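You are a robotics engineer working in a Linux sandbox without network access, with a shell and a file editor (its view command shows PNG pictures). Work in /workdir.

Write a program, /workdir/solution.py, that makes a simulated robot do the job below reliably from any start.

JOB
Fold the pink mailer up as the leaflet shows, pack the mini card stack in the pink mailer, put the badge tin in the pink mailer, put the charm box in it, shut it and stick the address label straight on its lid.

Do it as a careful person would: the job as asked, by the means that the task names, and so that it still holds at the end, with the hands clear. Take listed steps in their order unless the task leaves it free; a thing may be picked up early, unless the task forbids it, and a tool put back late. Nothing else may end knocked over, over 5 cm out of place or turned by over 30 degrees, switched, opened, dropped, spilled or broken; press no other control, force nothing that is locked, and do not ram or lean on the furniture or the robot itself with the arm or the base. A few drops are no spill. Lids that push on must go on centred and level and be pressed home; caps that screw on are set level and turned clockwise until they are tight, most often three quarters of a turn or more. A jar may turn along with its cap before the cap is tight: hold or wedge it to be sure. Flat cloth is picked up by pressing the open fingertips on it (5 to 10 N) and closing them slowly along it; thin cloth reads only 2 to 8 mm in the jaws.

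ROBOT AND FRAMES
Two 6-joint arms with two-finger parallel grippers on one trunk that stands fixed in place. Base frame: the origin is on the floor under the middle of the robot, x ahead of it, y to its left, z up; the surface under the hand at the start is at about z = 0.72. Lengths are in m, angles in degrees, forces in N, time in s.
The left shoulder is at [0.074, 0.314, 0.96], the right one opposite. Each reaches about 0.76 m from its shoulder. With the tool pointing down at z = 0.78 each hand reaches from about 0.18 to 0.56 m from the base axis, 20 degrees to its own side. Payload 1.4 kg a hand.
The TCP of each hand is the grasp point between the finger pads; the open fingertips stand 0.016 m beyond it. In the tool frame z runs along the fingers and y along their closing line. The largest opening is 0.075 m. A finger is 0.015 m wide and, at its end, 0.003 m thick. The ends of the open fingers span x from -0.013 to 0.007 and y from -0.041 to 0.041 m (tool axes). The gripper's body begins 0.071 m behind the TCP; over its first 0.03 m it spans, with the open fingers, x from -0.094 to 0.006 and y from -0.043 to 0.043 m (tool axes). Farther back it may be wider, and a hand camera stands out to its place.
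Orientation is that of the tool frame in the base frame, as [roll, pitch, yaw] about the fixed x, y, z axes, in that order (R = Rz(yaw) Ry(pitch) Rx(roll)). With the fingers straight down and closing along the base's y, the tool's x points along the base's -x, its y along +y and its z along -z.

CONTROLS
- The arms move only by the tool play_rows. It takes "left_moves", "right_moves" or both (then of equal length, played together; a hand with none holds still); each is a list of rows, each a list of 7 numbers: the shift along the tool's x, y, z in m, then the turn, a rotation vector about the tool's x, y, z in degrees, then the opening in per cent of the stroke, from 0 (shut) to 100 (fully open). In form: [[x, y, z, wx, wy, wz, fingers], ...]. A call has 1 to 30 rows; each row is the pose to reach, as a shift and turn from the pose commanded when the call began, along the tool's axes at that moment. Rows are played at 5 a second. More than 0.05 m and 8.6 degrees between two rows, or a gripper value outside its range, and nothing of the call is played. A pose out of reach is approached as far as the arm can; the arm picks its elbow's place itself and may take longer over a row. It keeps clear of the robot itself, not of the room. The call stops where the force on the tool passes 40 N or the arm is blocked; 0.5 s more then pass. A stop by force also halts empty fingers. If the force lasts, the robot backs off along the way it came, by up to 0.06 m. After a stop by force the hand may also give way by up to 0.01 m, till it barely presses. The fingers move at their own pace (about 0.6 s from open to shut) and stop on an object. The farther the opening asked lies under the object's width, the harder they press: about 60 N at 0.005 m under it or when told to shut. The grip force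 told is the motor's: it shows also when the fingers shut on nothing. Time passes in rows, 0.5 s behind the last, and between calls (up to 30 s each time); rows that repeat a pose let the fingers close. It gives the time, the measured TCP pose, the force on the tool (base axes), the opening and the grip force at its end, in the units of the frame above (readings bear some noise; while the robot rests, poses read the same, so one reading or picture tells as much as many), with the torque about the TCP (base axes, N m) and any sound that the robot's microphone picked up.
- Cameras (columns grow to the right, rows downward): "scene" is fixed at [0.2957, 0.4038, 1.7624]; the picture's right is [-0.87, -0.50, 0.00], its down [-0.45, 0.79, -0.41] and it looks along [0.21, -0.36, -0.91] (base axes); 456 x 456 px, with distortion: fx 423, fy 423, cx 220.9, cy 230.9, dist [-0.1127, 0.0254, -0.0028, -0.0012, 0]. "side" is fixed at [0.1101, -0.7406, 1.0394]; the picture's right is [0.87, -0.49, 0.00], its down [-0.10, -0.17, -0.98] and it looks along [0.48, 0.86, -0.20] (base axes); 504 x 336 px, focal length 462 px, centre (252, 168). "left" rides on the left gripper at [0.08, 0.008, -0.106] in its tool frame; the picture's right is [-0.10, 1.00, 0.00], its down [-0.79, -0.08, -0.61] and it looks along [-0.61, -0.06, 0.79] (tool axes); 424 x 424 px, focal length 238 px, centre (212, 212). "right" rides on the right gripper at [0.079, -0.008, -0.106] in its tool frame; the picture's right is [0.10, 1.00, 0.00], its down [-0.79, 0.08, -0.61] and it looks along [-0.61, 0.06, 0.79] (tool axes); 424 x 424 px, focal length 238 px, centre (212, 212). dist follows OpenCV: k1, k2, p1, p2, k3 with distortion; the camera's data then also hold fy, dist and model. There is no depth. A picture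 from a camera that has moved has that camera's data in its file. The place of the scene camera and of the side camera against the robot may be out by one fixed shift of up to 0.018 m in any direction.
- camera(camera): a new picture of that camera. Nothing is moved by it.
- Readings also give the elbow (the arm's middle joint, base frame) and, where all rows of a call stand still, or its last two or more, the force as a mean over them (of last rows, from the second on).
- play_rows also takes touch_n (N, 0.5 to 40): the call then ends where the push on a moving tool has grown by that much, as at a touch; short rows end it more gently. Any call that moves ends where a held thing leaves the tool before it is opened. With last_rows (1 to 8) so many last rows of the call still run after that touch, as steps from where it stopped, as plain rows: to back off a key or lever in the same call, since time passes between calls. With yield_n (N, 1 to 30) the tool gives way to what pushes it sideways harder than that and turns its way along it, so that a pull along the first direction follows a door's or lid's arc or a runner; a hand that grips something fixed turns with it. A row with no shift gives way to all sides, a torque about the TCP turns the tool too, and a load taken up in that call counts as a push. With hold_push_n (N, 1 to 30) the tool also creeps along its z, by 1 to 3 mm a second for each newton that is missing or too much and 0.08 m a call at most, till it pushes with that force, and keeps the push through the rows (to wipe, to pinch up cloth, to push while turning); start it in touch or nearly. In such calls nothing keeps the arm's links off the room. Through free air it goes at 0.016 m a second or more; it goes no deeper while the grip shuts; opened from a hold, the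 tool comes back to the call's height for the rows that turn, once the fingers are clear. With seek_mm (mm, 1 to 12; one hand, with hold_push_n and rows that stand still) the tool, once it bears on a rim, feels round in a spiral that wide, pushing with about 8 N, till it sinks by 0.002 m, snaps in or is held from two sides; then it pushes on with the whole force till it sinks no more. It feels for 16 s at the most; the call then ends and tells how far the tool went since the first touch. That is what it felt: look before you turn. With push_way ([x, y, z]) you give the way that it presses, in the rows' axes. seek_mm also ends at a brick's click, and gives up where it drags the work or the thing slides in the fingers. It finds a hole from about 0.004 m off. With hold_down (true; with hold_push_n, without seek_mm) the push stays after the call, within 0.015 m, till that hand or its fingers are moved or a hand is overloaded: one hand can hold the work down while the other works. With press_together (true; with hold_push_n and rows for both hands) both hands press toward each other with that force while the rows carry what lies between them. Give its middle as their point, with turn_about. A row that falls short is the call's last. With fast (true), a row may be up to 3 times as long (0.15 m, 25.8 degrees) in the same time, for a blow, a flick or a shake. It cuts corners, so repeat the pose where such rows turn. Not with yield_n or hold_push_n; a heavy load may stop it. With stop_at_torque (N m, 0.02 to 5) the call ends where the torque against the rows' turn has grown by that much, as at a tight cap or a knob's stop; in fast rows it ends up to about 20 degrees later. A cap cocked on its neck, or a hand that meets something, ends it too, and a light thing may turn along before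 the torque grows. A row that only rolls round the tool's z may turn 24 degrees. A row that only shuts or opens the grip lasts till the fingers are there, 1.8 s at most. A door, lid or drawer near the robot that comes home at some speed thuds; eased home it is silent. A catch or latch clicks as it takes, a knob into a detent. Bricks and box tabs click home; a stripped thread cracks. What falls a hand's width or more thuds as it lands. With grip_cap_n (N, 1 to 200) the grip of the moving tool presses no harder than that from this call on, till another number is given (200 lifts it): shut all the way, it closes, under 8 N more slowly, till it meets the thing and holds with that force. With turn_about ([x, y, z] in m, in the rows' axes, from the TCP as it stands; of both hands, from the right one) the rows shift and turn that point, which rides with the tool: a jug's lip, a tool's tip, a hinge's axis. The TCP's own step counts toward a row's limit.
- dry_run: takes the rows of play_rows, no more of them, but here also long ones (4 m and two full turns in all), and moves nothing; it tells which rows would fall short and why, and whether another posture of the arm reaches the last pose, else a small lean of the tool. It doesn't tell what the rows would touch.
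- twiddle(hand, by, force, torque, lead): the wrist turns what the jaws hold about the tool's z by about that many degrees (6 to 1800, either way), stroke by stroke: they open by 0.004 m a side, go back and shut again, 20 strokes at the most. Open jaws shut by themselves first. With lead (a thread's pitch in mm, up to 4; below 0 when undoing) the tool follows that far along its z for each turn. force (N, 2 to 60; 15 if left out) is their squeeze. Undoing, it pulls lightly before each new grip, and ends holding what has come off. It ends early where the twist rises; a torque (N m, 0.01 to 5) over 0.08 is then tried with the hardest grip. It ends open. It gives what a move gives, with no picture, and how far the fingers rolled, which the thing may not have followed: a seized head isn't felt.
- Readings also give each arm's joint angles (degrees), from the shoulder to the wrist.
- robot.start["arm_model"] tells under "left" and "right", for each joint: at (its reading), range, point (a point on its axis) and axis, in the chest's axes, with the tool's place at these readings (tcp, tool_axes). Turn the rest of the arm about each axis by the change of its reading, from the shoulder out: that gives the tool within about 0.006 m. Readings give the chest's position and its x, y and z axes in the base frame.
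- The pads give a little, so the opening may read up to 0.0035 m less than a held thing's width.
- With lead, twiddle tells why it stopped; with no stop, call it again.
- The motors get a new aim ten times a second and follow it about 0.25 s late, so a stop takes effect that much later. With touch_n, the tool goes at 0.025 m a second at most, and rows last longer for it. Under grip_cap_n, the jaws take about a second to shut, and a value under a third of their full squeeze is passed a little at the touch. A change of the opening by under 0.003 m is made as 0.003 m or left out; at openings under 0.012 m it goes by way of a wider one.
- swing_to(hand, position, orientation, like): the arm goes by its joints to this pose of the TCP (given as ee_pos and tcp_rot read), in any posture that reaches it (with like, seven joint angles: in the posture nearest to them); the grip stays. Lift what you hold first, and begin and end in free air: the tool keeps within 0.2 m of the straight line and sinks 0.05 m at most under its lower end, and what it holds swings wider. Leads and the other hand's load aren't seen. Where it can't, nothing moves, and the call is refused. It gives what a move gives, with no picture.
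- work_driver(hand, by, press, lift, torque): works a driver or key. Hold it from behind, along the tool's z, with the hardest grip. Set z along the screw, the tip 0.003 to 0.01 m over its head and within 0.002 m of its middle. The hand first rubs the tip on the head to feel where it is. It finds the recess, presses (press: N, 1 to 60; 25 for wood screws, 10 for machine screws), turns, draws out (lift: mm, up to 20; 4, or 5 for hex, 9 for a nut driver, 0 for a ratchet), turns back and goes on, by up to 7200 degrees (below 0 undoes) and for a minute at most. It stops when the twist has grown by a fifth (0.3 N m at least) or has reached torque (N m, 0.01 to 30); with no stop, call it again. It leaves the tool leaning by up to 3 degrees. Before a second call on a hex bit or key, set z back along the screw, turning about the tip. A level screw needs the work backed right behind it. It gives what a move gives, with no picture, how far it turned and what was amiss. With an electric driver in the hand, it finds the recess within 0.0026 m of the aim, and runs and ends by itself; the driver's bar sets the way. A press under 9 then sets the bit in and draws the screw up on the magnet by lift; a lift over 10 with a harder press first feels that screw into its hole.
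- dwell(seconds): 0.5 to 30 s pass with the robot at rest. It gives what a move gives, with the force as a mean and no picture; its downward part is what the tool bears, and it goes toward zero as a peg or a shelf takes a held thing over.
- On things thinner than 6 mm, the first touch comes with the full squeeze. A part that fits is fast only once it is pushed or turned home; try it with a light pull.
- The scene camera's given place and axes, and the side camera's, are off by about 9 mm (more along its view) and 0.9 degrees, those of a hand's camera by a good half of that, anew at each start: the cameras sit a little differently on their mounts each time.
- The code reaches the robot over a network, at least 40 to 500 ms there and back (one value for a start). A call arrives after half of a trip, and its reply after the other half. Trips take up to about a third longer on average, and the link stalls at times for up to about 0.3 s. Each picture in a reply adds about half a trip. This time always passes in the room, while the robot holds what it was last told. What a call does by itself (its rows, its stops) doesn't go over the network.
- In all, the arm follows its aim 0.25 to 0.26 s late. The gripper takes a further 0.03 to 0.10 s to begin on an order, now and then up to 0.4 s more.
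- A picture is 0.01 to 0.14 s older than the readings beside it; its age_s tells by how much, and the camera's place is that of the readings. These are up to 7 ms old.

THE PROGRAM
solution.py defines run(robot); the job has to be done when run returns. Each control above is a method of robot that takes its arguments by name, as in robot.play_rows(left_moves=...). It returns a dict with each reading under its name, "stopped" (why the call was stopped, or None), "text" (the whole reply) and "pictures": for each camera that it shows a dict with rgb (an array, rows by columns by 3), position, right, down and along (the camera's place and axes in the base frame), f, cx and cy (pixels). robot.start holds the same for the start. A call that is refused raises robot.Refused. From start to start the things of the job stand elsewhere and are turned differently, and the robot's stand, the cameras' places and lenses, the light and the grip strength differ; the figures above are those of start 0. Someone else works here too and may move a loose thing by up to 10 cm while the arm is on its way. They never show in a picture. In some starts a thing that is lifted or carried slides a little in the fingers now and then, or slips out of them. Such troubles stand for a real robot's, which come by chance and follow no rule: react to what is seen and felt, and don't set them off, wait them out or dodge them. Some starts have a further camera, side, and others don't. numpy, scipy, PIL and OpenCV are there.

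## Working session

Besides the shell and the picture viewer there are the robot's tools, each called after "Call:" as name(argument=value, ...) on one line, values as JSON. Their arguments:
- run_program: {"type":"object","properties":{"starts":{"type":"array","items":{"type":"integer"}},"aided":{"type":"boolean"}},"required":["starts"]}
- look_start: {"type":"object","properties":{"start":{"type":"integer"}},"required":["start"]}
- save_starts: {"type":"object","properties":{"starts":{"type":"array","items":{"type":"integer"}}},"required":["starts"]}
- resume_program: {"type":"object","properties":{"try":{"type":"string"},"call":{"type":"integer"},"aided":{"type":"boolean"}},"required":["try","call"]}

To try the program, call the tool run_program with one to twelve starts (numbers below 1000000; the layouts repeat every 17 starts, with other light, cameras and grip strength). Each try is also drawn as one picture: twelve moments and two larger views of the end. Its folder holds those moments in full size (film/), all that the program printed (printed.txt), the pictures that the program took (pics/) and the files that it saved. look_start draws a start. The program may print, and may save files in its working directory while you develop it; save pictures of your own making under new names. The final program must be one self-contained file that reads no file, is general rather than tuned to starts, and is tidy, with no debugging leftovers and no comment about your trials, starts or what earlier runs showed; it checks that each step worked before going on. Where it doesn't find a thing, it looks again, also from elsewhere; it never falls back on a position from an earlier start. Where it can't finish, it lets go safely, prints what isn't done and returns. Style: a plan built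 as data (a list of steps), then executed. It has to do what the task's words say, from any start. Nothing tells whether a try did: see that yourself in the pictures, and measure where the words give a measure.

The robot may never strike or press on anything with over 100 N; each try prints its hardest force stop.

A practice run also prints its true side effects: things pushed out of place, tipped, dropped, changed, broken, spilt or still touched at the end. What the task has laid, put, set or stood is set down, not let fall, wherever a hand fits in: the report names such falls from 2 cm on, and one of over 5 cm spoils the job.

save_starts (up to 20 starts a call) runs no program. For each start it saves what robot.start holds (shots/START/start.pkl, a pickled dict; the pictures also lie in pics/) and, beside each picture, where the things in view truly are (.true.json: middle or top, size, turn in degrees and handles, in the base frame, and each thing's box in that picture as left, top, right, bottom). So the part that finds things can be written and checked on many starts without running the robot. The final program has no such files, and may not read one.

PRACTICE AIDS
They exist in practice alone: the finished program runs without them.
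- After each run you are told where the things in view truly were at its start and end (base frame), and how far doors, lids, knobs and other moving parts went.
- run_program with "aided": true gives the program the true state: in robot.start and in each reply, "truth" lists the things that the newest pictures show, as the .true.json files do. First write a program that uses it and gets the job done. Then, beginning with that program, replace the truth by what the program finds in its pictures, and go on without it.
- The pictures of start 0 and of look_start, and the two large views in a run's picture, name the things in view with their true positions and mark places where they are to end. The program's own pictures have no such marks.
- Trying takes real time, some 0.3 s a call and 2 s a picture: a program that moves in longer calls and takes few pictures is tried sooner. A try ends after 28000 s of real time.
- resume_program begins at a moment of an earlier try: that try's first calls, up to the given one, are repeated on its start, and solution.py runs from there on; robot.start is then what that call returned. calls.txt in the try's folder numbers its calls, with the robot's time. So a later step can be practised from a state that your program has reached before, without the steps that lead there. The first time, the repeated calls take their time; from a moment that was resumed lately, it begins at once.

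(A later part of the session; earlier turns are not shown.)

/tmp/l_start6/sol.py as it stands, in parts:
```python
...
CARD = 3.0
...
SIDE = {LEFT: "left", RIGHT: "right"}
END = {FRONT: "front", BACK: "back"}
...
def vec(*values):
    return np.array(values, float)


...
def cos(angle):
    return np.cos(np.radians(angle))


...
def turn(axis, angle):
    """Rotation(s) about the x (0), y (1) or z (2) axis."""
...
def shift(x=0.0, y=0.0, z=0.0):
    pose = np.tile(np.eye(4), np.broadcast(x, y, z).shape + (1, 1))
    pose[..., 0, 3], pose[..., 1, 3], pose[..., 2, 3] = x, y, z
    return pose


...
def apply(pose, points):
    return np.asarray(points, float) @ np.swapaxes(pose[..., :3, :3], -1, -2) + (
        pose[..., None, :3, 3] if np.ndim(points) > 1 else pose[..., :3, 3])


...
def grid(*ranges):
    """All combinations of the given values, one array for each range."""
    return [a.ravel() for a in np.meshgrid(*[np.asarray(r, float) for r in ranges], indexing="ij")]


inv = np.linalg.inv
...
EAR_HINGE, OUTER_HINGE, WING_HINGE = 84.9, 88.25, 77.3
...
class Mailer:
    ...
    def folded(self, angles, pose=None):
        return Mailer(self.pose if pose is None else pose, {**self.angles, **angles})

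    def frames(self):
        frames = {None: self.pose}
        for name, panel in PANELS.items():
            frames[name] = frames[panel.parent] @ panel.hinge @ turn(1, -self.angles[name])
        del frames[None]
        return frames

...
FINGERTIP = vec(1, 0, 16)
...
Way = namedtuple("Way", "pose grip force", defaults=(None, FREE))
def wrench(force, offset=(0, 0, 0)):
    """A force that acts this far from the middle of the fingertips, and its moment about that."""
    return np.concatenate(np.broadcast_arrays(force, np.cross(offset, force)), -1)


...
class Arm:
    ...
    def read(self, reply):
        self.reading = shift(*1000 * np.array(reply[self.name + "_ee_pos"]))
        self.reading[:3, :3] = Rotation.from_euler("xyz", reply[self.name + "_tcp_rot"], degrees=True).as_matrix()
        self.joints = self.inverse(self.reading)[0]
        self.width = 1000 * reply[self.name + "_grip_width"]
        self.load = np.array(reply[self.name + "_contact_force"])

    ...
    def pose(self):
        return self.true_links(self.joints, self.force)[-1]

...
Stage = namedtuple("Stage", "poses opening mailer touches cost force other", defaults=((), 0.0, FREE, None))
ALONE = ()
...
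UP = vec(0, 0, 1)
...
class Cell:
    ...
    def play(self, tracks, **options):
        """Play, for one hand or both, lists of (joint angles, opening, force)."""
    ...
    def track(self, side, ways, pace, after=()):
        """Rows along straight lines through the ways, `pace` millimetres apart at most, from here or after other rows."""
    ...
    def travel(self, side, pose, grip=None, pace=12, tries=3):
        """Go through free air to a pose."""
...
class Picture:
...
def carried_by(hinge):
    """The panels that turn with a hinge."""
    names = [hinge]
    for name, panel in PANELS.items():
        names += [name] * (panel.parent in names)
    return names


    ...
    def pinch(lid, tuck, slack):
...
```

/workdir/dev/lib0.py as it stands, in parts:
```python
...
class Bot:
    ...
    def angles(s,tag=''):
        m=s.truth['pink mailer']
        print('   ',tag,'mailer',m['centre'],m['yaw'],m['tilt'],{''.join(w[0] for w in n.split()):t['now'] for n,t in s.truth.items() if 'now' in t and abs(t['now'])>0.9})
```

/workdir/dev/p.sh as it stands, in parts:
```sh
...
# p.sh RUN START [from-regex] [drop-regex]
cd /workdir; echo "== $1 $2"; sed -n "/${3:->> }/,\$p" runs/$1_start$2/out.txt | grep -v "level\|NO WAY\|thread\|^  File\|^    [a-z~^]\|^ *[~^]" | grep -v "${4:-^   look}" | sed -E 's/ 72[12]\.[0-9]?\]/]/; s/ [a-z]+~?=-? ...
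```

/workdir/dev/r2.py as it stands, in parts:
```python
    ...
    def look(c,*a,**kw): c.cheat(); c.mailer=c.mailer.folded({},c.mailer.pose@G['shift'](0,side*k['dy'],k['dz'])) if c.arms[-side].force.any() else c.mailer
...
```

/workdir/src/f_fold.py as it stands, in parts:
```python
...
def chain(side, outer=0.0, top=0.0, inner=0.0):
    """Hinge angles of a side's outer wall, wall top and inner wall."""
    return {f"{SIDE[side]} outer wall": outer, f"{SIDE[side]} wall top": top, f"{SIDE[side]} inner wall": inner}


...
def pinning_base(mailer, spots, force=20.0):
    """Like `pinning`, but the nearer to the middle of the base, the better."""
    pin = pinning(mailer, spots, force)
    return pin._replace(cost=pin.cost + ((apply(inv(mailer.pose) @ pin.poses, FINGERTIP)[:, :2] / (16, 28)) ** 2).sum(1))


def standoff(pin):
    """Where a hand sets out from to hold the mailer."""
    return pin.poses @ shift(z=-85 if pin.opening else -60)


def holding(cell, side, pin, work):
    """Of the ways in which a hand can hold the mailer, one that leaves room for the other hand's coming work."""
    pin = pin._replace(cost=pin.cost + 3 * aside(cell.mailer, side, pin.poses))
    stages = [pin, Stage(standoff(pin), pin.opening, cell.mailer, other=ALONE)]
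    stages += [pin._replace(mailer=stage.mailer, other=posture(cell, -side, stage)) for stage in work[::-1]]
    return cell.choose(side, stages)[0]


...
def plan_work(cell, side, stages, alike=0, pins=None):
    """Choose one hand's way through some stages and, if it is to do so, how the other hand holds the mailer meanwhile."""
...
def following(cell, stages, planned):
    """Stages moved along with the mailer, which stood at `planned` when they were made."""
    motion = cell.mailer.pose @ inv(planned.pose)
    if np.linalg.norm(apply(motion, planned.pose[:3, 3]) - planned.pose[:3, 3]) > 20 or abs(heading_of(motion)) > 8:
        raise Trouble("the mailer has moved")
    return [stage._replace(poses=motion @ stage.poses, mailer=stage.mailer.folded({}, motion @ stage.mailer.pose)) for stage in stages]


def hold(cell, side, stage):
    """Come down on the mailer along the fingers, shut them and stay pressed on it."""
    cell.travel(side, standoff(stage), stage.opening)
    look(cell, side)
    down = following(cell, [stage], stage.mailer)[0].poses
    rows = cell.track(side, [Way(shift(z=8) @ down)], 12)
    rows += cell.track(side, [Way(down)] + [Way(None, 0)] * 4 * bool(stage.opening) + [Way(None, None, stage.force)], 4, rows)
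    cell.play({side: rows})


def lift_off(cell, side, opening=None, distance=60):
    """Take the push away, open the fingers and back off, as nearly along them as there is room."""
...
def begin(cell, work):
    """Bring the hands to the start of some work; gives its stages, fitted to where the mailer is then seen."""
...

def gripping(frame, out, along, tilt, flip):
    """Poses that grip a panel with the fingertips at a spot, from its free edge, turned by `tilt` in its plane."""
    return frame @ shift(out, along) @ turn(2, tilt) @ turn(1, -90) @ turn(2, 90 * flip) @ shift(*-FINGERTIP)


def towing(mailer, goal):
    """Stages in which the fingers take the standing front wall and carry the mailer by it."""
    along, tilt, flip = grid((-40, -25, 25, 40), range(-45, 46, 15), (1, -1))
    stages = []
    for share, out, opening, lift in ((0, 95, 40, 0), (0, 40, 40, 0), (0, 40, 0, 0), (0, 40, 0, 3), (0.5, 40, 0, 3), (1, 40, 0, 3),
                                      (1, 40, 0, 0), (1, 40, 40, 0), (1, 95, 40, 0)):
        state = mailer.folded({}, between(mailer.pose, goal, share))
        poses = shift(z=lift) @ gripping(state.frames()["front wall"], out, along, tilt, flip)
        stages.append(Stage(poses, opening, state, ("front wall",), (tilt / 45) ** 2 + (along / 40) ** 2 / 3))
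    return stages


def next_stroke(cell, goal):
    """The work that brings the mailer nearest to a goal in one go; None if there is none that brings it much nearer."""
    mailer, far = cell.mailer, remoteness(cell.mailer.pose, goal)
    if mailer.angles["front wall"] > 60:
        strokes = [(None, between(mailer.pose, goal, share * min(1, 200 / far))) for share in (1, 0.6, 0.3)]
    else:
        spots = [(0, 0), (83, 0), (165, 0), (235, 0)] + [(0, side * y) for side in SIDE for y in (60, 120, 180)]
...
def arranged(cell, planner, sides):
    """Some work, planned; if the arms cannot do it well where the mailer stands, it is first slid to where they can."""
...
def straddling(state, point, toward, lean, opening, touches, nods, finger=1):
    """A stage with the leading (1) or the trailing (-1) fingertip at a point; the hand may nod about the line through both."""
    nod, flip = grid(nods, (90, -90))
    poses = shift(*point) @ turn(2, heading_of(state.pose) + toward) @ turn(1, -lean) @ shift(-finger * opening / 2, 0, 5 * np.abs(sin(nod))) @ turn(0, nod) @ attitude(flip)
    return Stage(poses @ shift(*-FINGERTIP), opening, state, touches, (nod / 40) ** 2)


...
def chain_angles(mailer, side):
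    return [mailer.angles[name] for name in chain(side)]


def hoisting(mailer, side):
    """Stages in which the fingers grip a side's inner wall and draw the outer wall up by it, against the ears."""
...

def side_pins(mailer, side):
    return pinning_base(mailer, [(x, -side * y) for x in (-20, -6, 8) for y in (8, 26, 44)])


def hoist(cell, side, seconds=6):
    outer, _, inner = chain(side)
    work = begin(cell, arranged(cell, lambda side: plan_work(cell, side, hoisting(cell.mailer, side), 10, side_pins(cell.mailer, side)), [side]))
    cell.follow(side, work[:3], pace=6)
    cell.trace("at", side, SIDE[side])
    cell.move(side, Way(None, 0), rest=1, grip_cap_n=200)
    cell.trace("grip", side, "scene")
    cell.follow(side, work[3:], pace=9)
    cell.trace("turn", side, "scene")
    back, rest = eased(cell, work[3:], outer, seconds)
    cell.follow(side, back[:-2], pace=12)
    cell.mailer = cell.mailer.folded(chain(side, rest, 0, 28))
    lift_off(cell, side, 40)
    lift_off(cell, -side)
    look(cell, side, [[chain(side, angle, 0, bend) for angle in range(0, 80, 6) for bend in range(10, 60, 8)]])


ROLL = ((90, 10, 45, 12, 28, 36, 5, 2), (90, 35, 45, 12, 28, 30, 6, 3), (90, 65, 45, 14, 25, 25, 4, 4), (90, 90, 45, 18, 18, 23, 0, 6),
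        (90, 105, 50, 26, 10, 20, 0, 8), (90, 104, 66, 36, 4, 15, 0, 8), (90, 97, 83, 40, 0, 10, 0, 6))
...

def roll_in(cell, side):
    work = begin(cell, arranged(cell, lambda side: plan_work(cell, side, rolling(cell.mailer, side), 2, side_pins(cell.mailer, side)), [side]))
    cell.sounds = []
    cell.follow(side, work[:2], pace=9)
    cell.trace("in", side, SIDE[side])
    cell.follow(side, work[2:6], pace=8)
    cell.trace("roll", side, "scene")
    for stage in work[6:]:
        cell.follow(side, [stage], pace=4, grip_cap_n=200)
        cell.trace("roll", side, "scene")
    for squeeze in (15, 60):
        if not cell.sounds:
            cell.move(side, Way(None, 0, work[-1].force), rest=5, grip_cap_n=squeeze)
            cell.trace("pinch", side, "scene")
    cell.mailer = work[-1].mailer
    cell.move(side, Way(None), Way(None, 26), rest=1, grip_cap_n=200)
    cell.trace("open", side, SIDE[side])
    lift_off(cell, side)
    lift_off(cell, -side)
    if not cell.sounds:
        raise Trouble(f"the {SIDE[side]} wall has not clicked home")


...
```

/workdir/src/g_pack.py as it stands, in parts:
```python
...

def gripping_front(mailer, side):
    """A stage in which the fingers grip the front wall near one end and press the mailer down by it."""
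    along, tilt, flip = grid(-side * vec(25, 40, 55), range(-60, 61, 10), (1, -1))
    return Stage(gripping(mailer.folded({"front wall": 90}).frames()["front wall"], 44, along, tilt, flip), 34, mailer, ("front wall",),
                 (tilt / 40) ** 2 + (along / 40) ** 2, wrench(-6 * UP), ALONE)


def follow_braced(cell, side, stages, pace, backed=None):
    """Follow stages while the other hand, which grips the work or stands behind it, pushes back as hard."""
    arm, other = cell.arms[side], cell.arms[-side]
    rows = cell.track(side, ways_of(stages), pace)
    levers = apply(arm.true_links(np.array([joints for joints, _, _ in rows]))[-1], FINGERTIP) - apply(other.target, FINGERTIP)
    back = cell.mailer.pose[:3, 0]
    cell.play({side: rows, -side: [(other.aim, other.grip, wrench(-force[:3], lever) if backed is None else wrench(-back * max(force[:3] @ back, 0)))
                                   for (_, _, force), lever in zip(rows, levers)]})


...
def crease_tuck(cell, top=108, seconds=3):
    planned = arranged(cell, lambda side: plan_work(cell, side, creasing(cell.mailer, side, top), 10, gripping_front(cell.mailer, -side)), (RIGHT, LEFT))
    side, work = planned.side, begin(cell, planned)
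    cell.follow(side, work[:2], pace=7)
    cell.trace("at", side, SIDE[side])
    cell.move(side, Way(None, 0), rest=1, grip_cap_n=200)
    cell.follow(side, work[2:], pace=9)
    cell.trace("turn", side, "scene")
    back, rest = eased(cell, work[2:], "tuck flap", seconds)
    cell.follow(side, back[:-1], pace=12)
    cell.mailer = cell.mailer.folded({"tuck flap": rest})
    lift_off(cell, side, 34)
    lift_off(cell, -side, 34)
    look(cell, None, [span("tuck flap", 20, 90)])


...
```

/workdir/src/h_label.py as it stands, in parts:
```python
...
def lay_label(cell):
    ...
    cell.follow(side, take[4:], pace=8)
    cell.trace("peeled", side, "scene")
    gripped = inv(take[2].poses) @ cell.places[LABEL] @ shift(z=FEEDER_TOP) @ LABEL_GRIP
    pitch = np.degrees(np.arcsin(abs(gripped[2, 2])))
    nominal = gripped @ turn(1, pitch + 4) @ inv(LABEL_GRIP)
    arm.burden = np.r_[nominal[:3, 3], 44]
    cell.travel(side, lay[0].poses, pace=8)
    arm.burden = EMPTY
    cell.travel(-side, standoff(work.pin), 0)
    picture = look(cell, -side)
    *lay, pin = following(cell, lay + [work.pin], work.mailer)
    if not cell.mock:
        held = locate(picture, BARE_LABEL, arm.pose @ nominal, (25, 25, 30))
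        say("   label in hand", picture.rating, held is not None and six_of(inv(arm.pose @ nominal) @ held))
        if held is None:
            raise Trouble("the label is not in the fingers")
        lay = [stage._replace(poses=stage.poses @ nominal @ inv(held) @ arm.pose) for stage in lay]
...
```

```bash
cd /workdir; python3 - <<'E'
import re
p='src/f_fold.py'; s=open(p).read()
a=s.index('ROLL = (('); b=s.index('def roll_in')
s=s[:a]+'''ROLL = ((10, 45, 22, 35, 14, 3, 2), (35, 45, 22, 35, 6, 3, 3.5), (60, 45, 23, 32, 0, 3, 4), (85, 45, 25, 25, 0, 2, 4),
        (100, 50, 30, 14, 0, 1, 4), (102, 66, 36, 5, 0, 1, 3), (97, 83, 40, 0, 0, 0, 2))


def rolling(mailer, side):
    """Stages in which one finger pushes a side's inner wall over the ears, the other gets behind the outer wall, and both pinch.

    The finger starts near the wall top and slides toward the free edge, so that the wall top takes its share of the fold.
    """
    outer, _, inner = chain(side)
    raised, top, bent = chain_angles(mailer, side)
    touches = carried_by(outer) + [f"{SIDE[side]} {end} ear" for end in END.values()]

    def stage(top, bend, out, lean, slack, inward, down, angle=90, opening=None):
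        state = mailer.folded(chain(side, angle, top, bend))
        point = state.point(inner, out, side * 16, -CARD / 2)
        behind = (OUTER_HINGE + CARD / 2 - side * apply(inv(mailer.pose), point)[1]) / cos(lean) + slack
        poses = straddling(state, point, -side * 90, lean, opening or behind, touches, range(-52, 53, 4))
        return poses._replace(force=wrench(-side * inward * mailer.pose[:3, 1] - down * UP))

    push = [stage(top, bent + 8 * share, ROLL[0][2], np.clip(105 - raised - top - bent, 35, 42), 0, 1.5 * share, 0, raised + share * (90 - raised), 12 + 26 * share)
            for share in (0, 0.35, 0.7, 1)]
    clear = shift(*-14 * mailer.frames()[inner][:3, 2]) @ push[0].poses
    return [Stage(clear @ shift(z=-back), 12, mailer) for back in (50, 0)] + push + [stage(*values) for values in ROLL]


'''+s[b:]
open(p,'w').write(s)
E
time python3 dev/r2.py "peak=0" "" "peak=.3" "mu=.3" "dz=4" "dz=-4" "dy=4" "dy=-4" "hoist=1,peak=0" "W=(84,80),peak=0" 2>&1 | grep -v "sim #" | cut -c1-230
```

```text
peak=0                       W88,86 41/1/21 90/4/29 90/10/45 90/32/48 91/42/50 e98 91/72/53 e98 88/77/75 89/78/90 89/82/98* 89/82/90* W83,82 mv0
                             W88,86 41/1/21 90/4/29 90/10/45 91/29/51 91/43/52 e96 91/72/54 e97 88/77/75 89/78/90 89/82/98* 89/82/90* W83,82 mv0
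peak=.3                      W88,86 41/1/21 90/4/29 90/10/45 91/21/59 91/33/63 e98 91/61/68 e96 88/73/80 89/77/91 89/81/99* 89/82/90* W83,82 mv0
mu=.3                        W88,86 41/1/21 90/4/30 90/10/45 90/24/53 91/33/69 e96 90/56/78 88/65/89 89/70/99 90/70/109 90/69/111 90/68/112 89/63/100 the left wall has not clicked home W82,80 mv0
dz=4                         W88,86 41/1/21 89/4/28 90/8/42 90/18/53 92/18/65 e105 92/40/81 e100 88/52/98 89/53/113 90/56/122 90/56/123 90/56/124 89/49/109 the left wall has not clicked home W82,80 mv0
dz=-4                        W88,86 41/1/21 90/5/31 91/16/46 91/39/47 91/57/50 e97 91/74/58 88/79/76 89/78/91 89/82/98* 89/83/90* W83,82 mv0
dy=4                         W88,86 41/1/21 88/4/29 90/8/42 90/22/52 90/43/54 91/68/56 88/78/73 89/79/88 89/82/97* 89/83/90* W83,82 mv0
dy=-4                        W88,86 41/1/21 90/6/33 90/13/47 91/32/50 92/36/57 e107 91/69/60 e99 89/76/76 89/78/90 89/81/99* 89/82/90* W82,82 mv0
hoist=1,peak=0               W88,86 the mailer has moved W92,81 mv28
W=(84,80),peak=0             W83,79 41/1/21 90/4/29 91/9/43 92/27/48 e99 94/41/52 e107 94/59/58 e108 93/61/77 e105 91/58/101 e96 89/58/110 89/55/111 90/54/115 89/56/103 the left wall has not clicked home W75,74 mv0
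real	0m31.885s
user	1m0.182s
sys	0m0.372s
```

```bash
cd /workdir; cat src/d_see.py | sed -n '/^def photograph/,$p'; cat src/e_things.py
```

```text
def photograph(cell, side=None):
    """A picture of one hand's camera or of the scene camera, with the camera's calibrated pose and the arms marked."""
    name = SIDE.get(side, "scene")
    for _ in range(4 if side else 0):
        before = cell.arms[side].reading
        cell.wait(0.5)
        if np.abs(cell.arms[side].reading - before).max() < 1:
            break
    picture = Picture(cell.call("camera", camera=name)["pictures"][name])
    picture.cast = cell.casts.setdefault(name, picture.cast)
    picture.pose = cell.arms[side].pose @ cell.arms[side].true_lens() if side else picture.given @ pose_of(cell.scene_error)
    if side:
        burden = cell.arms[side].burden
        picture.hide(apply(cell.arms[side].pose, burden[None, :3]), burden[3:])
    for other in set(SIDE) - {side}:
        arm = cell.arms[other]
        links = arm.true_links(arm.joints)
        picture.hide(*arm.balls(links, arm.width))
        for a, b in zip(links[1:3], links[2:4]):
            picture.hide(np.linspace(a[:3, 3], b[:3, 3], 10), np.full(10, 35))
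    return picture


def viewing(cell, side, point, distances, attitudes, cost=0.0):
    """The best of the poses in which a hand's camera sees a point from one of these distances, clear of the fingers."""
    lens = cell.arms[side].lens[:3, 3]
    poses = np.concatenate([placed(attitudes, point, lens + distance * LINE_OF_SIGHT) for distance in distances])
    cost = (cost + np.zeros((len(distances), len(attitudes))) + np.arange(len(distances))[:, None]).ravel()
    return cell.choose(side, [Stage(poses, OPEN, cell.mailer, (), cost), Stage(shift(z=-35) @ poses, OPEN, cell.mailer)])[0].poses


def fingertip_pixels(pictures, arm):
    """Where the open fingers end in a hand's pictures; they are what stays dark in all of them."""
    light = np.percentile([picture.rgb.max(2) for picture in pictures], 75, axis=0).astype(np.float32)
    found = []
    for u, v in pictures[0].project(apply(pictures[0].pose @ inv(arm.lens), SEEN_FINGERTIPS)).astype(int) - 45:
        window = cv2.resize(light[v:v + 100, u:u + 90], None, fx=4, fy=4)
        labels = cv2.connectedComponents((window < (np.percentile(window, 2) + np.median(window[:200])) / 2).astype(np.uint8))[1]
        rows, columns = np.nonzero(labels == np.bincount(labels[-1], minlength=2)[1:].argmax() + 1)
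        if not len(rows) or rows.min() == 0:
            raise Trouble(f"the {arm.name} hand's fingertips are not seen")
        found.append((u + (columns[rows < rows.min() + 5].mean() + 0.5) / 4 - 0.5, v + rows.min() / 4 - 0.5))
    return np.array(found)


def sight(cell, side):
    """How the flat mailer lies before a camera, and how much that finding counts; None if it is not made out."""
    picture = photograph(cell, side)
    mailer, information = fit(picture, cell.mailer, (40, 40, 20, 4, 4, 8), {}, (16, 12, 9, 6, 4, 3, 2, 2), search(picture, cell.mailer, 42, 9))
    borne_out = agreement(picture, mailer)
    if borne_out.sum() < 35 or borne_out.mean() < 0.7:
        return None
    doubt = inv(information + 1e-4 * np.eye(6))
    if side:
        tool = inv(mailer.pose) @ cell.arms[side].pose
        lever = np.transpose([six_of(tool @ pose_of(step) @ inv(tool)) for step in np.diag(HAND_JITTER)])
        doubt += lever @ lever.T
    return Sighting(side, picture, side and cell.arms[side].joints, inv(picture.pose) @ mailer.pose, inv(np.linalg.cholesky(doubt)))


def explain(cell, sightings, fingertips):
    """Adjust the arms, the cameras and the mailer's place to all sightings; tells how badly each is then met."""
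    def misfits(values):
        cell.arms[LEFT].errors, cell.arms[RIGHT].errors, cell.scene_error, place = np.split(values, (18, 36, 42))
        cell.mailer = Mailer(flat_pose(*place))
        cameras = {None: iter([s.picture.given @ pose_of(cell.scene_error) for s in sightings if not s.side])}
        for side in {s.side for s in sightings} - {None}:
            arm = cell.arms[side]
            cameras[side] = iter(arm.true_links(np.array([s.joints for s in sightings if s.side == side]))[-1] @ arm.true_lens())
        parts = [s.weight @ six_of(inv(next(cameras[s.side]) @ s.mailer) @ cell.mailer.pose) for s in sightings]
        for side, (picture, pixels) in fingertips.items():
            seen = picture.project(apply(picture.pose @ inv(cell.arms[side].true_lens()), SEEN_FINGERTIPS))
            parts.append((seen - pixels).ravel() / 0.5)
        return np.concatenate(parts + [values[:42] / np.r_[ARM_SPREAD, ARM_SPREAD, SCENE_SPREAD]])

    start = np.r_[cell.arms[LEFT].errors, cell.arms[RIGHT].errors, cell.scene_error, cell.mailer.pose[:2, 3], heading_of(cell.mailer.pose)]
    best = least_squares(misfits, start, loss="soft_l1", f_scale=2.5, x_scale="jac", max_nfev=8).x
    return np.linalg.norm(misfits(best)[:6 * len(sightings)].reshape(-1, 6), axis=1)


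def varied_views(cell, side, count):
    """Poses for looking at the flat mailer whose joint angles differ as much as they can."""
    attitudes = ATTITUDES[-ATTITUDES[:, 2, 2] > cos(50)]
    lens = cell.arms[side].lens[:3, 3]
    poses = np.concatenate([placed(attitudes, apply(cell.mailer.pose, vec(x, side * y, 0)), lens + 250 * LINE_OF_SIGHT)
                            for x, y in ((-40, 0), (0, 90), (60, 0), (110, 40))])
    joints, cost = cell.rate(side, Stage(poses, OPEN, cell.mailer))
    good = np.flatnonzero(cost + cell.rate(side, Stage(shift(z=-45) @ poses, OPEN, cell.mailer))[1] < 1)
    if len(good) < count:
        raise Trouble(f"the {SIDE[side]} hand cannot get a view of the mailer")
    chosen = [good[np.linalg.norm(joints[good] - np.median(joints[good], axis=0), axis=1).argmin()]]
    while len(chosen) < count:
        chosen.append(good[np.linalg.norm((joints[good, None] - joints[chosen]) * (1, 1, 1, 1, 1, 0.6), axis=2).min(1).argmax()])
    return poses[chosen[:1] + sorted(chosen[1:], key=lambda i: joints[i, 5])]


def calibrate(cell):
    """Find the flat mailer and, by looking at it from many sides, the errors of the arms and of the cameras."""
    for side in SIDE:
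        cell.park(side)
    cell.mailer = search(photograph(cell), Mailer(flat_pose(360, -90, 0)), 240, 54)
    sightings, fingertips = [sight(cell, None)], {}
    if sightings[0] is None:
        raise Trouble("the flat mailer is not seen")
    for side in SIDE:
        for pose in varied_views(cell, side, 7):
            cell.travel(side, pose, OPEN)
            sightings += filter(None, [sight(cell, side)])
            misfits = explain(cell, sightings, fingertips)
        pictures = [s.picture for s in sightings if s.side == side]
        if len(pictures) < 5:
            raise Trouble(f"the {SIDE[side]} camera has too few good views of the mailer")
        fingertips[side] = pictures[0], fingertip_pixels(pictures, cell.arms[side])
        cell.park(side)
    misfits = explain(cell, sightings + list(filter(None, [sight(cell, None)])), fingertips)
    say("   misfits", misfits)
    if np.sort(misfits)[-2] > 6 or misfits[[0, -1]].max() > 6:
        raise Trouble("the pictures of the mailer do not agree")


# ---------------------------------------------------------------- following the mailer

def swept(picture, mailer, paths):
    """Of several ways in which the mailer may be folded, the one that the picture bears out best."""
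    return mailer.folded(max(paths, key=lambda angles: (agreement(picture, mailer.folded(angles), reach=3) - 0.4).sum()))


def span(hinge, low, high):
    """Angles of a hinge between two bounds, in steps that suit the length of what it carries."""
    step = 2 if hinge in ("back wall", "lid") or "outer" in hinge else 3.5
    return [{hinge: angle} for angle in np.arange(low, high + 1, step)]


def follow_mailer(picture, mailer, choices, moved, height):
    """The mailer as a picture shows it, how well it does, and how unsure the pose and the angles then are."""
    hinges = {name: 0.7 + angle / 25 for name, angle in list(mailer.angles.items())[1:] if angle > 2}
    hinges.update({name: 12 for paths in choices for name in paths[0]})
    spread = np.r_[moved, moved, height, height / 3, height / 3, moved / 2]
    state = search(picture, mailer, moved, moved / 3) if moved > 10 else mailer
    state = fit(picture, state, spread, hinges, (10, 7, 5))[0]
    for paths in choices:
        state = swept(picture, state, paths + [{}])
    guess = mailer.folded({name: state.angles[name] for paths in choices for name in paths[0]})
    state, information = fit(picture, guess, spread, hinges, (5, 4, 3, 3), state)
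    doubts = np.sqrt(np.diag(inv(information + np.diag(np.r_[spread, list(hinges.values())] ** -2.0))))
    return state, agreement(picture, state), dict(zip(hinges, doubts[6:]), pose=np.linalg.norm(doubts[[0, 1, 5]]))


def look(cell, side=None, choices=(), moved=14.0):
    """Bring the model of the mailer up to date with a new picture, and give that picture.

    `choices` are lists of ways in which parts of it may be folded. If it is not where it was, it is looked for.
    """
    picture = photograph(cell, side)
    for reach in (moved, 130):
        guess = cell.mailer if reach == moved else search(photograph(cell), cell.mailer, reach, 36)
        state, borne_out, doubts = follow_mailer(picture, guess, choices, max(moved, 14 * (reach != moved)), 3.0 if side else 0.7)
        cell.looked(picture, state, borne_out, doubts)
        if borne_out.sum() > 25 and borne_out.mean() > 0.6:
            cell.mailer = state
            return picture
    raise Trouble("the mailer is not made out")
# ---------------------------------------------------------------- seeing the other things

Face = namedtuple("Face", "colours points outward sides", defaults=((1, -1),))
Thing = namedtuple("Thing", "faces size centre ranges")


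def rim(corners, height, closed=True):
    """Points along an outline that runs anticlockwise, and their outward directions."""
    corners = np.array(corners, float)
    lines = list(zip(corners, np.roll(corners, -1, 0)))[:len(corners) - 1 + closed]
    gap = sum(np.linalg.norm(b - a) for a, b in lines) / 36
    spots = [(*(a + (b - a) * (k + 0.5) / n), height, *(unit(b - a)[::-1] * (1, -1)), 0)
             for a, b in lines for n in [max(round(np.linalg.norm(b - a) / gap), 1)] for k in range(n)]
    return np.split(np.array(spots), 2, axis=1)


def oblong(length, width, x=0.0):
    return [(x + a * length / 2, b * width / 2) for a, b in ((-1, -1), (1, -1), (1, 1), (-1, 1))]


def disc(diameter):
    return [(cos(angle) * diameter / 2, sin(angle) * diameter / 2) for angle in range(0, 360, 15)]


MAT_TOP, FEEDER_TOP, ITEM_HEIGHT = 6.0, 75.0, 16.0
LABEL_LENGTH, LABEL_WIDTH = 78.0, 54.0
ANYWHERE = (330, 650, 90)
THINGS = {
    "mat": Thing([Face(("blue",), *rim(oblong(280, 180), MAT_TOP))], (280, 180, MAT_TOP), 0, ANYWHERE),
    "address label": Thing([Face(("white", "paper"), *rim(oblong(LABEL_LENGTH, LABEL_WIDTH), FEEDER_TOP)),
                            Face(("slate",), *rim([(-8, -59), (104, -59), (104, 59), (-8, 59)], FEEDER_TOP, False), (1, 0))],
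                           (144, 118, FEEDER_TOP), 32, ANYWHERE),
    "leaflet": Thing([Face(("paper", "white", "red"), *rim([(50, 210), (0, 210), (0, -210), (50, -210)], 4, False), (1, 0)),
                      Face(("wood",), *rim([(0, 210), (0, -210)], 4, False), (-1, 1))], (160, 420, 300), 80, (220, 400, 25)),
    "table's edge": Thing([Face(("wood", "pink", "blue"), *rim([(0, 300), (0, -300)], 0, False))], (0, 0, 0), 0, (330, 0, 15)),
    "mini card stack": Thing([Face(("white", "paper", "teal"), *rim(oblong(85, 54), MAT_TOP + 11))],
                             (85, 54, MAT_TOP + ITEM_HEIGHT), 0, (220, 220, 90)),
    "badge tin": Thing([Face(("yellow",), *rim(disc(42), MAT_TOP + ITEM_HEIGHT))], (52, 52, MAT_TOP + ITEM_HEIGHT), 0, (220, 220, 0)),
    "charm box": Thing([Face(("purple",), *rim(oblong(62, 42), MAT_TOP + 9))], (62, 42, MAT_TOP + ITEM_HEIGHT), 0, (220, 220, 90))}
ITEMS = ("mini card stack", "badge tin", "charm box")


def likeness(picture, colours):
    """How surely each pixel has one of these colours rather than another one that there is to see."""
    apart = np.log(cv2.GaussianBlur(picture.rgb, (0, 0), 0.5) / picture.cast + 8)[..., None, :] - np.log(np.add(list(COLOURS.values()), 8))
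    light = apart.mean(-1)
    squares = ((apart - light[..., None]) ** 2).sum(-1) / 0.12 ** 2 + (light / 0.35) ** 2
    odds = np.exp(squares.min(-1, keepdims=True) - squares)
    return np.where(picture.covered, 0.3, odds @ np.isin(list(COLOURS), colours) / odds.sum(-1)).astype(np.float32)


def locate(picture, thing, near, ranges):
    """Where a picture shows a thing, within ranges of x, y and heading from a pose; None if it is not made out there."""
    images = [likeness(picture, face.colours) for face in thing.faces]
    radius = max(np.linalg.norm(thing.faces[0].points[:, :2], axis=1))
    pixel = np.linalg.norm(picture.eye - near[:3, 3]) / picture.focal[0]
    steps = np.geomspace(min(radius / 4, 16), pixel / 5, 5)

    def template(step):
        depth = np.clip(step, 1.6 * pixel, None) + 1.5
        return [(image, np.concatenate([face.points - depth * face.outward, face.points + depth * face.outward]),
                 np.repeat(face.sides, len(face.points)) / len(face.points)) for image, face in zip(images, thing.faces)]

    pose = scan(picture, near, ranges, steps, radius, template)
    picture.rating = min(picture.at(image, picture.project(apply(pose, points))) @ weights for image, points, weights in template(pixel))
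    return pose if picture.rating > 0.4 else None


def note_place(cell, name, pose):
    thing = THINGS[name]
    if name in ITEMS and "mat" in cell.blocks:
        on_mat = cell.blocks["mat"].distance(vec(*pose[:2, 3], TABLE + 1)) < 0
        pose = flat_pose(*pose[:2, 3], heading_of(pose), TABLE - MAT_TOP * (not on_mat))
    cell.places[name] = pose
    if thing.size[2]:
        cell.blocks[name] = Block(pose @ shift(thing.centre, 0, thing.size[2] / 2), thing.size)


def survey(cell, picture, names):
    """Find things in a picture of the whole table; tells which of them it does not show."""
    missing = []
    for name in names:
        near = cell.places.get("mat") if name in ITEMS else None
        ranges = THINGS[name].ranges if near is not None or name not in ITEMS else (*ANYWHERE[:2], THINGS[name].ranges[2])
        pose = locate(picture, THINGS[name], flat_pose({"leaflet": 740, "table's edge": 150}.get(name, 450), 0, 0) if near is None else near, ranges)
        if pose is None:
            missing.append(name)
        else:
            note_place(cell, name, pose)
    return missing
```

```bash
cd /workdir; python3 - <<'E'
p='src/f_fold.py'; s=open(p).read()
def rep(a,b,cnt=1):
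    global s
    assert s.count(a)>=1,a
    s=s.replace(a,b) if cnt==0 else s.replace(a,b,cnt)
rep('''def standoff(pin):
    """Where a hand sets out from to hold the mailer."""
    return pin.poses @ shift(z=-85 if pin.opening else -60)
''','''def gripping(frame, out, along, tilt, flip):
    """Poses that grip a panel with the fingertips at a spot, from its free edge, turned by `tilt` in its plane."""
    return frame @ shift(out, along) @ turn(2, tilt) @ turn(1, -90) @ turn(2, 90 * flip) @ shift(*-FINGERTIP)


def gripping_front(mailer, side, force=16.0):
    """A stage in which the fingers keep the front wall upright and press the mailer down by it."""
    along, tilt, flip = grid(-side * vec(-30, 26, 40, 54), range(-60, 61, 10), (1, -1))
    state = mailer.folded({"front wall": 91})
    return Stage(gripping(state.frames()["front wall"], 42, along, tilt, flip), 44, state, ("front wall",),
                 (tilt / 40) ** 2 + (along / 30) ** 2, wrench(-force * UP), ALONE)


def meeting(mailer, pin):
    """The poses of a hold, moved along with the panel that it is on to where that stands."""
    panel = (*pin.touches, "base")[0]
    return mailer.frames()[panel] @ inv(pin.mailer.frames()[panel]) @ pin.poses


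def standoff(mailer, pin):
    """Where a hand sets out from to hold the mailer."""
    return meeting(mailer, pin) @ shift(z=-70 if pin.opening else -60)
''')
a=s.rindex('def gripping(frame'); b=s.index('def towing'); s=s[:a]+s[b:]
rep('Stage(standoff(pin), pin.opening, cell.mailer, other=ALONE)','Stage(standoff(cell.mailer, pin), pin.opening, cell.mailer, other=ALONE)')
rep('''    cell.travel(side, standoff(stage), stage.opening)
    look(cell, side)
    down = following(cell, [stage], stage.mailer)[0].poses
    rows = cell.track(side, [Way(shift(z=8) @ down)], 12)
    rows += cell.track(side, [Way(down)] + [Way(None, 0)] * 4 * bool(stage.opening) + [Way(None, None, stage.force)], 4, rows)
    cell.play({side: rows})
''','''    cell.travel(side, standoff(cell.mailer, stage), stage.opening)
    look(cell, side)
    met, down = meeting(cell.mailer, stage), following(cell, [stage], stage.mailer)[0]
    rows = cell.track(side, [Way(shift(z=8) @ met)], 12)
    rows += cell.track(side, [Way(met)] + [Way(None, 0)] * 4 * bool(stage.opening) + [Way(down.poses), Way(None, None, stage.force)], 4, rows)
    cell.play({side: rows})
    cell.mailer = cell.mailer.folded({panel: stage.mailer.angles[panel] for panel in stage.touches[:1]})
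''')
rep('''def side_pins(mailer, side):
    return pinning_base(mailer, [(x, -side * y) for x in (-20, -6, 8) for y in (8, 26, 44)])
''','''def on_side(cell, side, stages, alike):
    """Begin some work on one side of the mailer, with the other hand on the front wall."""
    def planner(side):
        pin = gripping_front(cell.mailer, side)
        return plan_work(cell, side, stages(pin.mailer, side), alike, pin)

    return begin(cell, arranged(cell, planner, [side]))
''')
rep('work = begin(cell, arranged(cell, lambda side: plan_work(cell, side, hoisting(cell.mailer, side), 10, side_pins(cell.mailer, side)), [side]))','work = on_side(cell, side, hoisting, 10)')
rep('work = begin(cell, arranged(cell, lambda side: plan_work(cell, side, rolling(cell.mailer, side), 2, side_pins(cell.mailer, side)), [side]))','work = on_side(cell, side, rolling, 2)')
rep('''    lift_off(cell, side, 40)
    lift_off(cell, -side)
''','''    lift_off(cell, side, 40)
    lift_off(cell, -side, 34)
''')
rep('''    lift_off(cell, side)
    lift_off(cell, -side)
    if not cell.sounds:''','''    lift_off(cell, side)
    lift_off(cell, -side, 34)
    if not cell.sounds:''')
open(p,'w').write(s)
p='src/g_pack.py'; s=open(p).read()
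a=s.index('def gripping_front'); b=s.index('def follow_braced'); s=s[:a]+s[b:]
rep('gripping_front(cell.mailer, -side))','gripping_front(cell.mailer, side, 6))')
open(p,'w').write(s)
p='src/h_label.py'; s=open(p).read()
rep('standoff(work.pin)','standoff(cell.mailer, work.pin)')
open(p,'w').write(s)
E
grep -n "side_pins" src/*.py | cut -c1-80; time python3 dev/r2.py "peak=0" "hoist=1,peak=0" "W=(74,82),peak=0" "W=(74,86),dz=-3,dy=2,mu=.4" 2>&1 | grep -v "sim #" | cut -c1-230
```

```text
src/y4.py:2:    planner=lambda side: plan_work(c,side,rolling(c.mailer,side),2,s
peak=0                       W88,86 41/1/21 90/4/29 90/10/45 90/32/48 90/48/50 90/69/57 88/76/76 89/78/90 89/82/98* 89/82/90* W91,82 mv4
hoist=1,peak=0               W88,86 3/4/28 5/8/44 85/2/18 | 43/1/19 90/5/26 90/11/43 90/34/45 90/51/50 90/65/60 90/68/82 89/66/99 89/65/111 90/62/114 90/61/119 89/57/103 the left wall has not clicked home W89,77 mv4
W=(74,82),peak=0             W73,81 41/1/21 90/4/29 90/10/44 90/31/48 90/47/50 90/65/61 e96 89/66/86 89/64/102 89/63/113 89/59/114 90/60/120 89/56/103 the left wall has not clicked home W74,76 mv3
W=(74,86),dz=-3,dy=2,mu=.4   W73,86 41/1/21 90/4/29 90/11/46 90/30/51 90/49/58 88/74/62 88/77/78 89/74/95 89/74/106 90/73/107 90/65/115 89/64/105 the left wall has not clicked home W74,80 mv3
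real	0m23.691s
user	0m38.125s
sys	0m0.155s
```

```bash
cd /workdir; for s in 4 6 8 11; do echo "== $s"; sed -n '/>> pry left lid wing/,/>> raise/p' runs/047_start$s/out.txt | grep -v "^   look\|level" | sed -E 's/\| \[.*//' | cut -c1-210 | head -9; done; echo; for s in 0 4 6 14 15; do echo "== $s"; sed -n '/>> pry left inner/,/>> hoist/p' runs/047_start$s/out.txt | grep -B2 "STOP" | sed -E 's/\| \[.*//' | cut -c1-260 | head -6; done
```

```text
== 4
>> pry left lid wing
   NO WAY left [401. -77.  31.]
   thread right 0.1s room 15 effort 1 {} 1/-3/30 -5/27/34
   thread right 0.1s room 15 effort 1 {} 1/-3/30 -5/27/34
#146 t230 in 46 7 tip[177.7 101.7   5.5] err[ 5.   0.1 -0.1] F[ 1.2 -0.3 12.1] w64.7 lag [91. 13.] 
#148 t232 up tip[176.6  91.6  22. ] err[ 3.9  3.4 -3.7] F[ 1.8  0.6 11.3] w47.3 lag [93. 14.] 
#158 t243 in 46 10 tip[177.8 102.    6.7] err[5.1 0.4 0. ] F[-2.   0.2 13.5] w59.4 lag [107.  16.] 
   STOP #159 stopped in row 7 (right hand): the arm was blocked (hand on something outside); the commanded pose is now the measured one []
   TROUBLE a move ended early (stopped in row 7 (right hand): the arm was blocked (hand on something outside); the commanded pose is now the measured one)
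== 6
>> pry left lid wing
   NO WAY left [402. -50.  25.]
   thread right 0.1s room 19 effort 1 {} 1/-2/40 -6/19/43
   thread right 0.1s room 19 effort 1 {} 1/-2/40 -6/19/43
#124 t244 in 46 7 tip[176.6 103.5   6.4] err[4.1 1.6 0.4] F[-1.6  0.3 12. ] w64.5 lag [103.  14.] 
   STOP #125 stopped in row 7 (right hand): the arm was blocked (hand on something outside); the commanded pose is now the measured one []
   TROUBLE a move ended early (stopped in row 7 (right hand): the arm was blocked (hand on something outside); the commanded pose is now the measured one)
#129 t252 recovered 
#131 t256 recovered 
== 8
>> pry left lid wing
   NO WAY left [ 383. -144.   33.]
   thread right 0.1s room 46 effort 5 {'mat': (-4, 2)} 1/-2/40 -6/19/43
   thread right 0.1s room 46 effort 5 {'mat': (-4, 2)} 1/-2/40 -6/19/43
#145 t252 in 46 7 tip[175.  102.5   8. ] err[2.4 0.6 0.1] F[-0.3 -0.5  8.4] w63.5 lag [79. 13.] 
#147 t254 up tip[173.2  91.9  23.3] err[ 0.4  4.2 -4.8] F[-1.   1.1 10. ] w45.7 lag [78. 14.] 
   STOP #157 stopped in row 1 (right hand): the arm was blocked (hand on something outside); the commanded pose is now the measured one []
   TROUBLE a move ended early (stopped in row 1 (right hand): the arm was blocked (hand on something outside); the commanded pose is now the measured one)
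#161 t270 recovered 
== 11
>> pry left lid wing
   NO WAY left [372. -88.  19.]
   thread right 0.1s room 20 effort 1 {} 1/-4/30 -5/26/34
   thread right 0.1s room 20 effort 1 {} 1/-4/30 -5/26/34
#126 t204 in 46 7 tip[176.7  99.7   5.3] err[ 4.1 -2.2  0.2] F[-0.2  1.5 11.9] w64.1 lag [87. 12.] 
#128 t206 up tip[174.9  89.7  21.9] err[ 2.1  1.5 -3.5] F[0.2 0.8 8.4] w45.4 lag [83. 13.] 
   STOP #136 stopped in row 2 (right hand): the force on the tool passed its limit at 40 N (the readings are from after the stop); the commanded pose is now the measured one []
   TROUBLE a move ended early (stopped in row 2 (right hand): the force on the tool passed its limit at 40 N (the readings are from after the stop); the commanded pose is now the measured one)
#140 t219 recovered 

== 0
   level [0.4 0.1]
#337 t664 in 53 7 tip[  2.5 186.8   5.8] err[2.4 1.5 0. ] F[-2.8  2.1 15. ] w70.7 lag [59. 12.] 
   STOP #338 None ["row 1 (row 1: the arm would meet the robot's body; short by 0.007 m and 4.0 degrees)"]
== 4
   level [-1.5 -0.5]
#358 t664 in 53 7 tip[-23.7 187.9   4.4] err[1.6 2.2 0.2] F[-5.9  0.4 19.1] w63.2 lag [65. 13.] 
   STOP #359 None ["row 2 (row 2: the arm would meet the robot's body; short by 0.007 m and 4.0 degrees)"]
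== 6
   level [-3.  -2.4]
   level [-3.7 -2.8]
   STOP #352 None ["row 1 (row 1: the arm would meet the robot's body; short by 0.007 m and 2.0 degrees)"]
== 14
   thread left 0.2s room 34 effort 19 {'beam': (-6, 4), 'mailer': (-8, 6)} 0/-3/29 -5/28/33
   look #367 83 0.81 d[-0.8 -0.9  0.9  0.2  0.7 -0.2] moved[-4.5  0.8  0.9] ±1.5 fw=76±4(78) bw=73±3(66) lfe=79±4(79) lbe=81±2(83) llw=21±2(17) rfe=82±4(81) rbe=81±4(79)
   STOP #369 None ["row 3 (row 3: the arm would meet the robot's body; short by 0.007 m and 1.0 degrees)"]
== 15
   look #506 80 0.85 d[ 1.   1.7  0.1 -0.  -0.2  0.4] moved[-0.2  1.1  0.3] ±3.0 fw=67±3(66) bw=77±2(79) rfe=86±4(86) rbe=81±4(81)
   level [ 5.9 10.4]
   STOP #509 None ["row 3 (row 3: the arm would meet the robot's body; short by 0.004 m and 1.0 degrees)"]
```

```bash
cd /workdir; f(){ echo "== $1 $2"; sed -n "/>> $2/,/CHECKPOINT/p" runs/047_start$1/out.txt | grep -v "^   look\|level\|recovered" | sed -E 's/ 72[12]\.[0-9]?\]/]/; s/ [a-z]+~?=-?(0\.[0-9]|1\.[0-9])\b//g; s/ +/ /g; s/\[ /[/g; s/; the commanded.*//; s/\(the readings.*//' | awk '/NO WAY/{n++; if(n>2) next} /thread/{t++; if(t>4) next} {print}' | cut -c1-190 | head -${3:-12}; }; f 10 "pry front" 12; f 4 "carry_over 1" 8; f 6 "carry_over 1" 8; f 15 "carry_over -1" 9; f 3 "swing_front" 8; f 1 "fold_ear -1 1" 8; f 12 "fold_ear 1 -1" 9
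```

```text
== 10 pry front
>> pry front wall
 thread right 0.1s room 13 effort 20 {'beam': (-9, 0)} 90/3/2 90/180/17
 thread right 0.1s room 13 effort 20 {'beam': (-9, 0)} 90/3/2 90/180/17
 STOP #65 None ["row 3 (row 3: the arm would meet the robot's body; short by 0.003 m and 0.0 degrees)"]
 TROUBLE a move fell short
>> pry front wall
 NO WAY right [300. -36. -8.]
 NO WAY left [300. -36. -8.]
 thread left 0.1s room 23 effort 0 {} -90/-0/2 -90/-180/18
 slide 184 [-91.5 69.2 -47.8]
 TROUBLE the arms cannot get at the work
#73 t156 done | [294. -40.] -8.0 0 
== 4 carry_over 1
>> carry_over 1 146
 thread left 0.6s room 8 effort 7 {} -20/-120/70 -20/-115/60
 NO WAY right [394. -79. 32.]
 NO WAY right [394. -79. 32.]
 thread left 0.5s room 7 effort 7 {} -20/-120/70 -20/-115/60
 thread left 0.5s room 6 effort 7 {} -20/-120/70 -20/-115/60
 thread left 0.5s room 10 effort 7 {} -20/-120/70 -40/-120/70
 TROUBLE the arms cannot get at the work
== 6 carry_over 1
>> carry_over 1 146
 thread left 0.5s room 3 effort 11 {} -20/-131/60 -40/-131/60
 thread right 1.0s room 18 effort 43 {'mailer': (-11, 0)} 100/40/48
 thread left 0.8s room 3 effort 11 {} -20/-131/60 -40/-131/60
 thread right 0.9s room 18 effort 43 {'mailer': (-11, 0)} 100/40/48
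 NO WAY right [407. -47. 25.]
 TROUBLE the left hand cannot reach along its way
>> carry_over 1 146
== 15 carry_over -1
>> carry_over -1 146
 thread right 1.1s room 29 effort 10 {} -80/40/48
 thread left 1.1s room 49 effort 12 {'mailer': (-3, 0)} -100/-60/12
#225 t399 in tip[-116.5 -58.1 24.4] err[-3.3 2. -1.9] F[-0.9 -0.1 1.1] w0.0 lag [3. 1.] | [389. -67.] 30.0 0 fw=44 bw=77 llw=8.8
 STOP #226 stopped in row 18 (left hand): the force on the tool passed its limit at 40 N 
 TROUBLE a move ended early (stopped in row 18 (left hand): the force on the tool passed its limit at 40 N 
>> carry_over -1 146
 thread right 0.5s room 29 effort 5 {} -100/40/48
 thread left 0.6s room 48 effort 11 {'mailer': (-2, 4)} -100/-60/12
== 3 swing_front
>> swing_front_wall 100 4
 NO WAY right [340. -204. 39.]
 NO WAY left [340. -204. 39.]
 thread right 0.1s room 20 effort 7 {'beam': (-5, 0)} -80/24/56 -92/116/22
 slide 100 [-78.9 -59.6 4.1]
 thread left 0.2s room 10 effort 5 {'mailer': (-2, 5)} -100/-67/36
 thread right 0.3s room 13 effort 2 {} -120/-0/24
 TROUBLE the mailer has moved
== 1 fold_ear -1 1
>> fold_ear -1 1
 NO WAY right [413. -121. 25.]
 NO WAY right [415. -70. 25.]
 thread right 0.7s room 4 effort 48 {'table': (-11, 1), 'mailer': (-3, 2)} -40/80/48 -100/90/36
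 thread left 1.8s room 19 effort 5 {} 40/-45/36
 thread right 0.6s room 18 effort 48 {'address label': (-11, 0), 'mailer': (-6, 2)} -40/90/36 -100/90/36
 thread left 2.0s room 10 effort 4 {} 60/-60/24
 slide 75 [-34.5 -28.3 20.2]
== 12 fold_ear 1 -1
>> fold_ear 1 -1
 thread left 0.7s room 4 effort 19 {'beam': (-6, 0), 'mailer': (-3, 2)} -120/-80/48 -140/-80/48
 thread right 1.9s room 58 effort 5 {} 20/60/24
 STOP #264 stopped in row 8 (left hand): the force on the tool passed its limit at 40 N 
 TROUBLE a move ended early (stopped in row 8 (left hand): the force on the tool passed its limit at 40 N 
>> fold_ear 1 -1
 thread left 1.0s room 4 effort 17 {'beam': (-5, 0), 'mailer': (-2, 2)} -120/-80/48 -140/-80/48
 thread right 2.1s room 58 effort 5 {} 20/60/24
#283 t570 in tip[-84.4 121.7 3. ] err[-0.1 1.7 -1. ] F[-1.7 3.1 5. ] w0.0 lag [3. 0.] | [407. -27.] 15.0 0 fw=59 bw=59 rfe=83 rbe=82 llw~=11
```

```bash
cd /workdir; for s in 0 1 3 4 6 8 10 11 12 13 14 15; do echo -n "$s: "; awk '/^>>/{step=$0; last=""} /thread/{last=$0} /STOP/{ sub(/.*room/,"room",last); printf "[%s | %s | %s] ", substr(step,4,16), substr(last,1,75), (($0~/body/)?"BODY":($0~/blocked/)?"BLOCK":($0~/40 N/)?(($0~/left hand/)?"40L":"40R"):substr($0,12,60))}' runs/047_start$s/out.txt | tr -d "'" | sed 's/\] \[/]\n   [/g' | grep -v "roll_in" | cut -c1-150; echo; done | grep -v '^$'; echo; grep -h "thread" runs/047_start*/out.txt | grep -o "'beam': (-[0-9]*" | sort | uniq -c
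```

```text
0: [pry left inner w | room 26 effort 22 {beam: (-3, 5), mailer: (-9, 6)} 1/-2/40 -6/19/43 | BODY] 
1:    [pry right inner  | room 29 effort 4 {beam: (-4, 4)} -1/3/30 5/-27/34 | BODY]
   [hoist -1 | room 34 effort 24 {beam: (-4, 0), mailer: (-7, 0)} -20/-20/48 | BLOCK]
   [hoist -1 | room 34 effort 14 {beam: (-4, 0), mailer: (-3, 13)} -20/-20/48 | BLOCK] 
3:    [crease_tuck | room 32 effort 5 {} 90/90/30 | 9 None [row 16 (row 16: joint 4 at its end (1 is at the sho] 
4: [pry left lid win | room 15 effort 1 {} 1/-3/30 -5/27/34 | BLOCK]
   [pry left inner w | room 26 effort 22 {beam: (-9, 5), mailer: (-9, 6)} 1/-2/40 -6/19/43 | BODY]
   [crease_tuck | room 49 effort 5 {} 90/90/30 | 3 None [row 4 (row 4: joint 6 at its end (1 is at the shoul] 
6: [pry left lid win | room 19 effort 1 {} 1/-2/40 -6/19/43 | BLOCK]
   [pry left lid win | room 20 effort 2 {mat: (-2, 3)} 1/-2/40 -6/19/43 | BLOCK]
   [pry left inner w | room 34 effort 23 {beam: (-9, 4), mailer: (-9, 6)} 1/-3/30 -5/27/34 | BODY] 
8: [pry left lid win | room 46 effort 5 {mat: (-4, 2)} 1/-2/40 -6/19/43 | BLOCK]
10: [pry front wall | room 13 effort 20 {beam: (-9, 0)} 90/3/2 90/180/17 | BODY]
11: [ |  | BODY]
   [pry left lid win | room 20 effort 1 {} 1/-4/30 -5/26/34 | 40R] 
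12: [fold_ear 1 -1 | room 58 effort 5 {} 20/60/24 | 40L]
13: 
14: [pry left inner w | room 34 effort 19 {beam: (-6, 4), mailer: (-8, 6)} 0/-3/29 -5/28/33 | BODY] 
15: [carry_over -1 14 | room 49 effort 12 {mailer: (-3, 0)} -100/-60/12 | 40L]
   [pry left inner w | room 29 effort 20 {beam: (-8, 5), mailer: (-3, 5)} 1/-2/41 -6/19/43 | BODY]
   [hoist 1 | room 50 effort 6 {} 60/68/36 | 40R] 

      8 'beam': (-1
      3 'beam': (-10
      1 'beam': (-11
     10 'beam': (-2
      4 'beam': (-3
     17 'beam': (-4
     13 'beam': (-5
      6 'beam': (-6
     14 'beam': (-7
     11 'beam': (-8
     11 'beam': (-9
```

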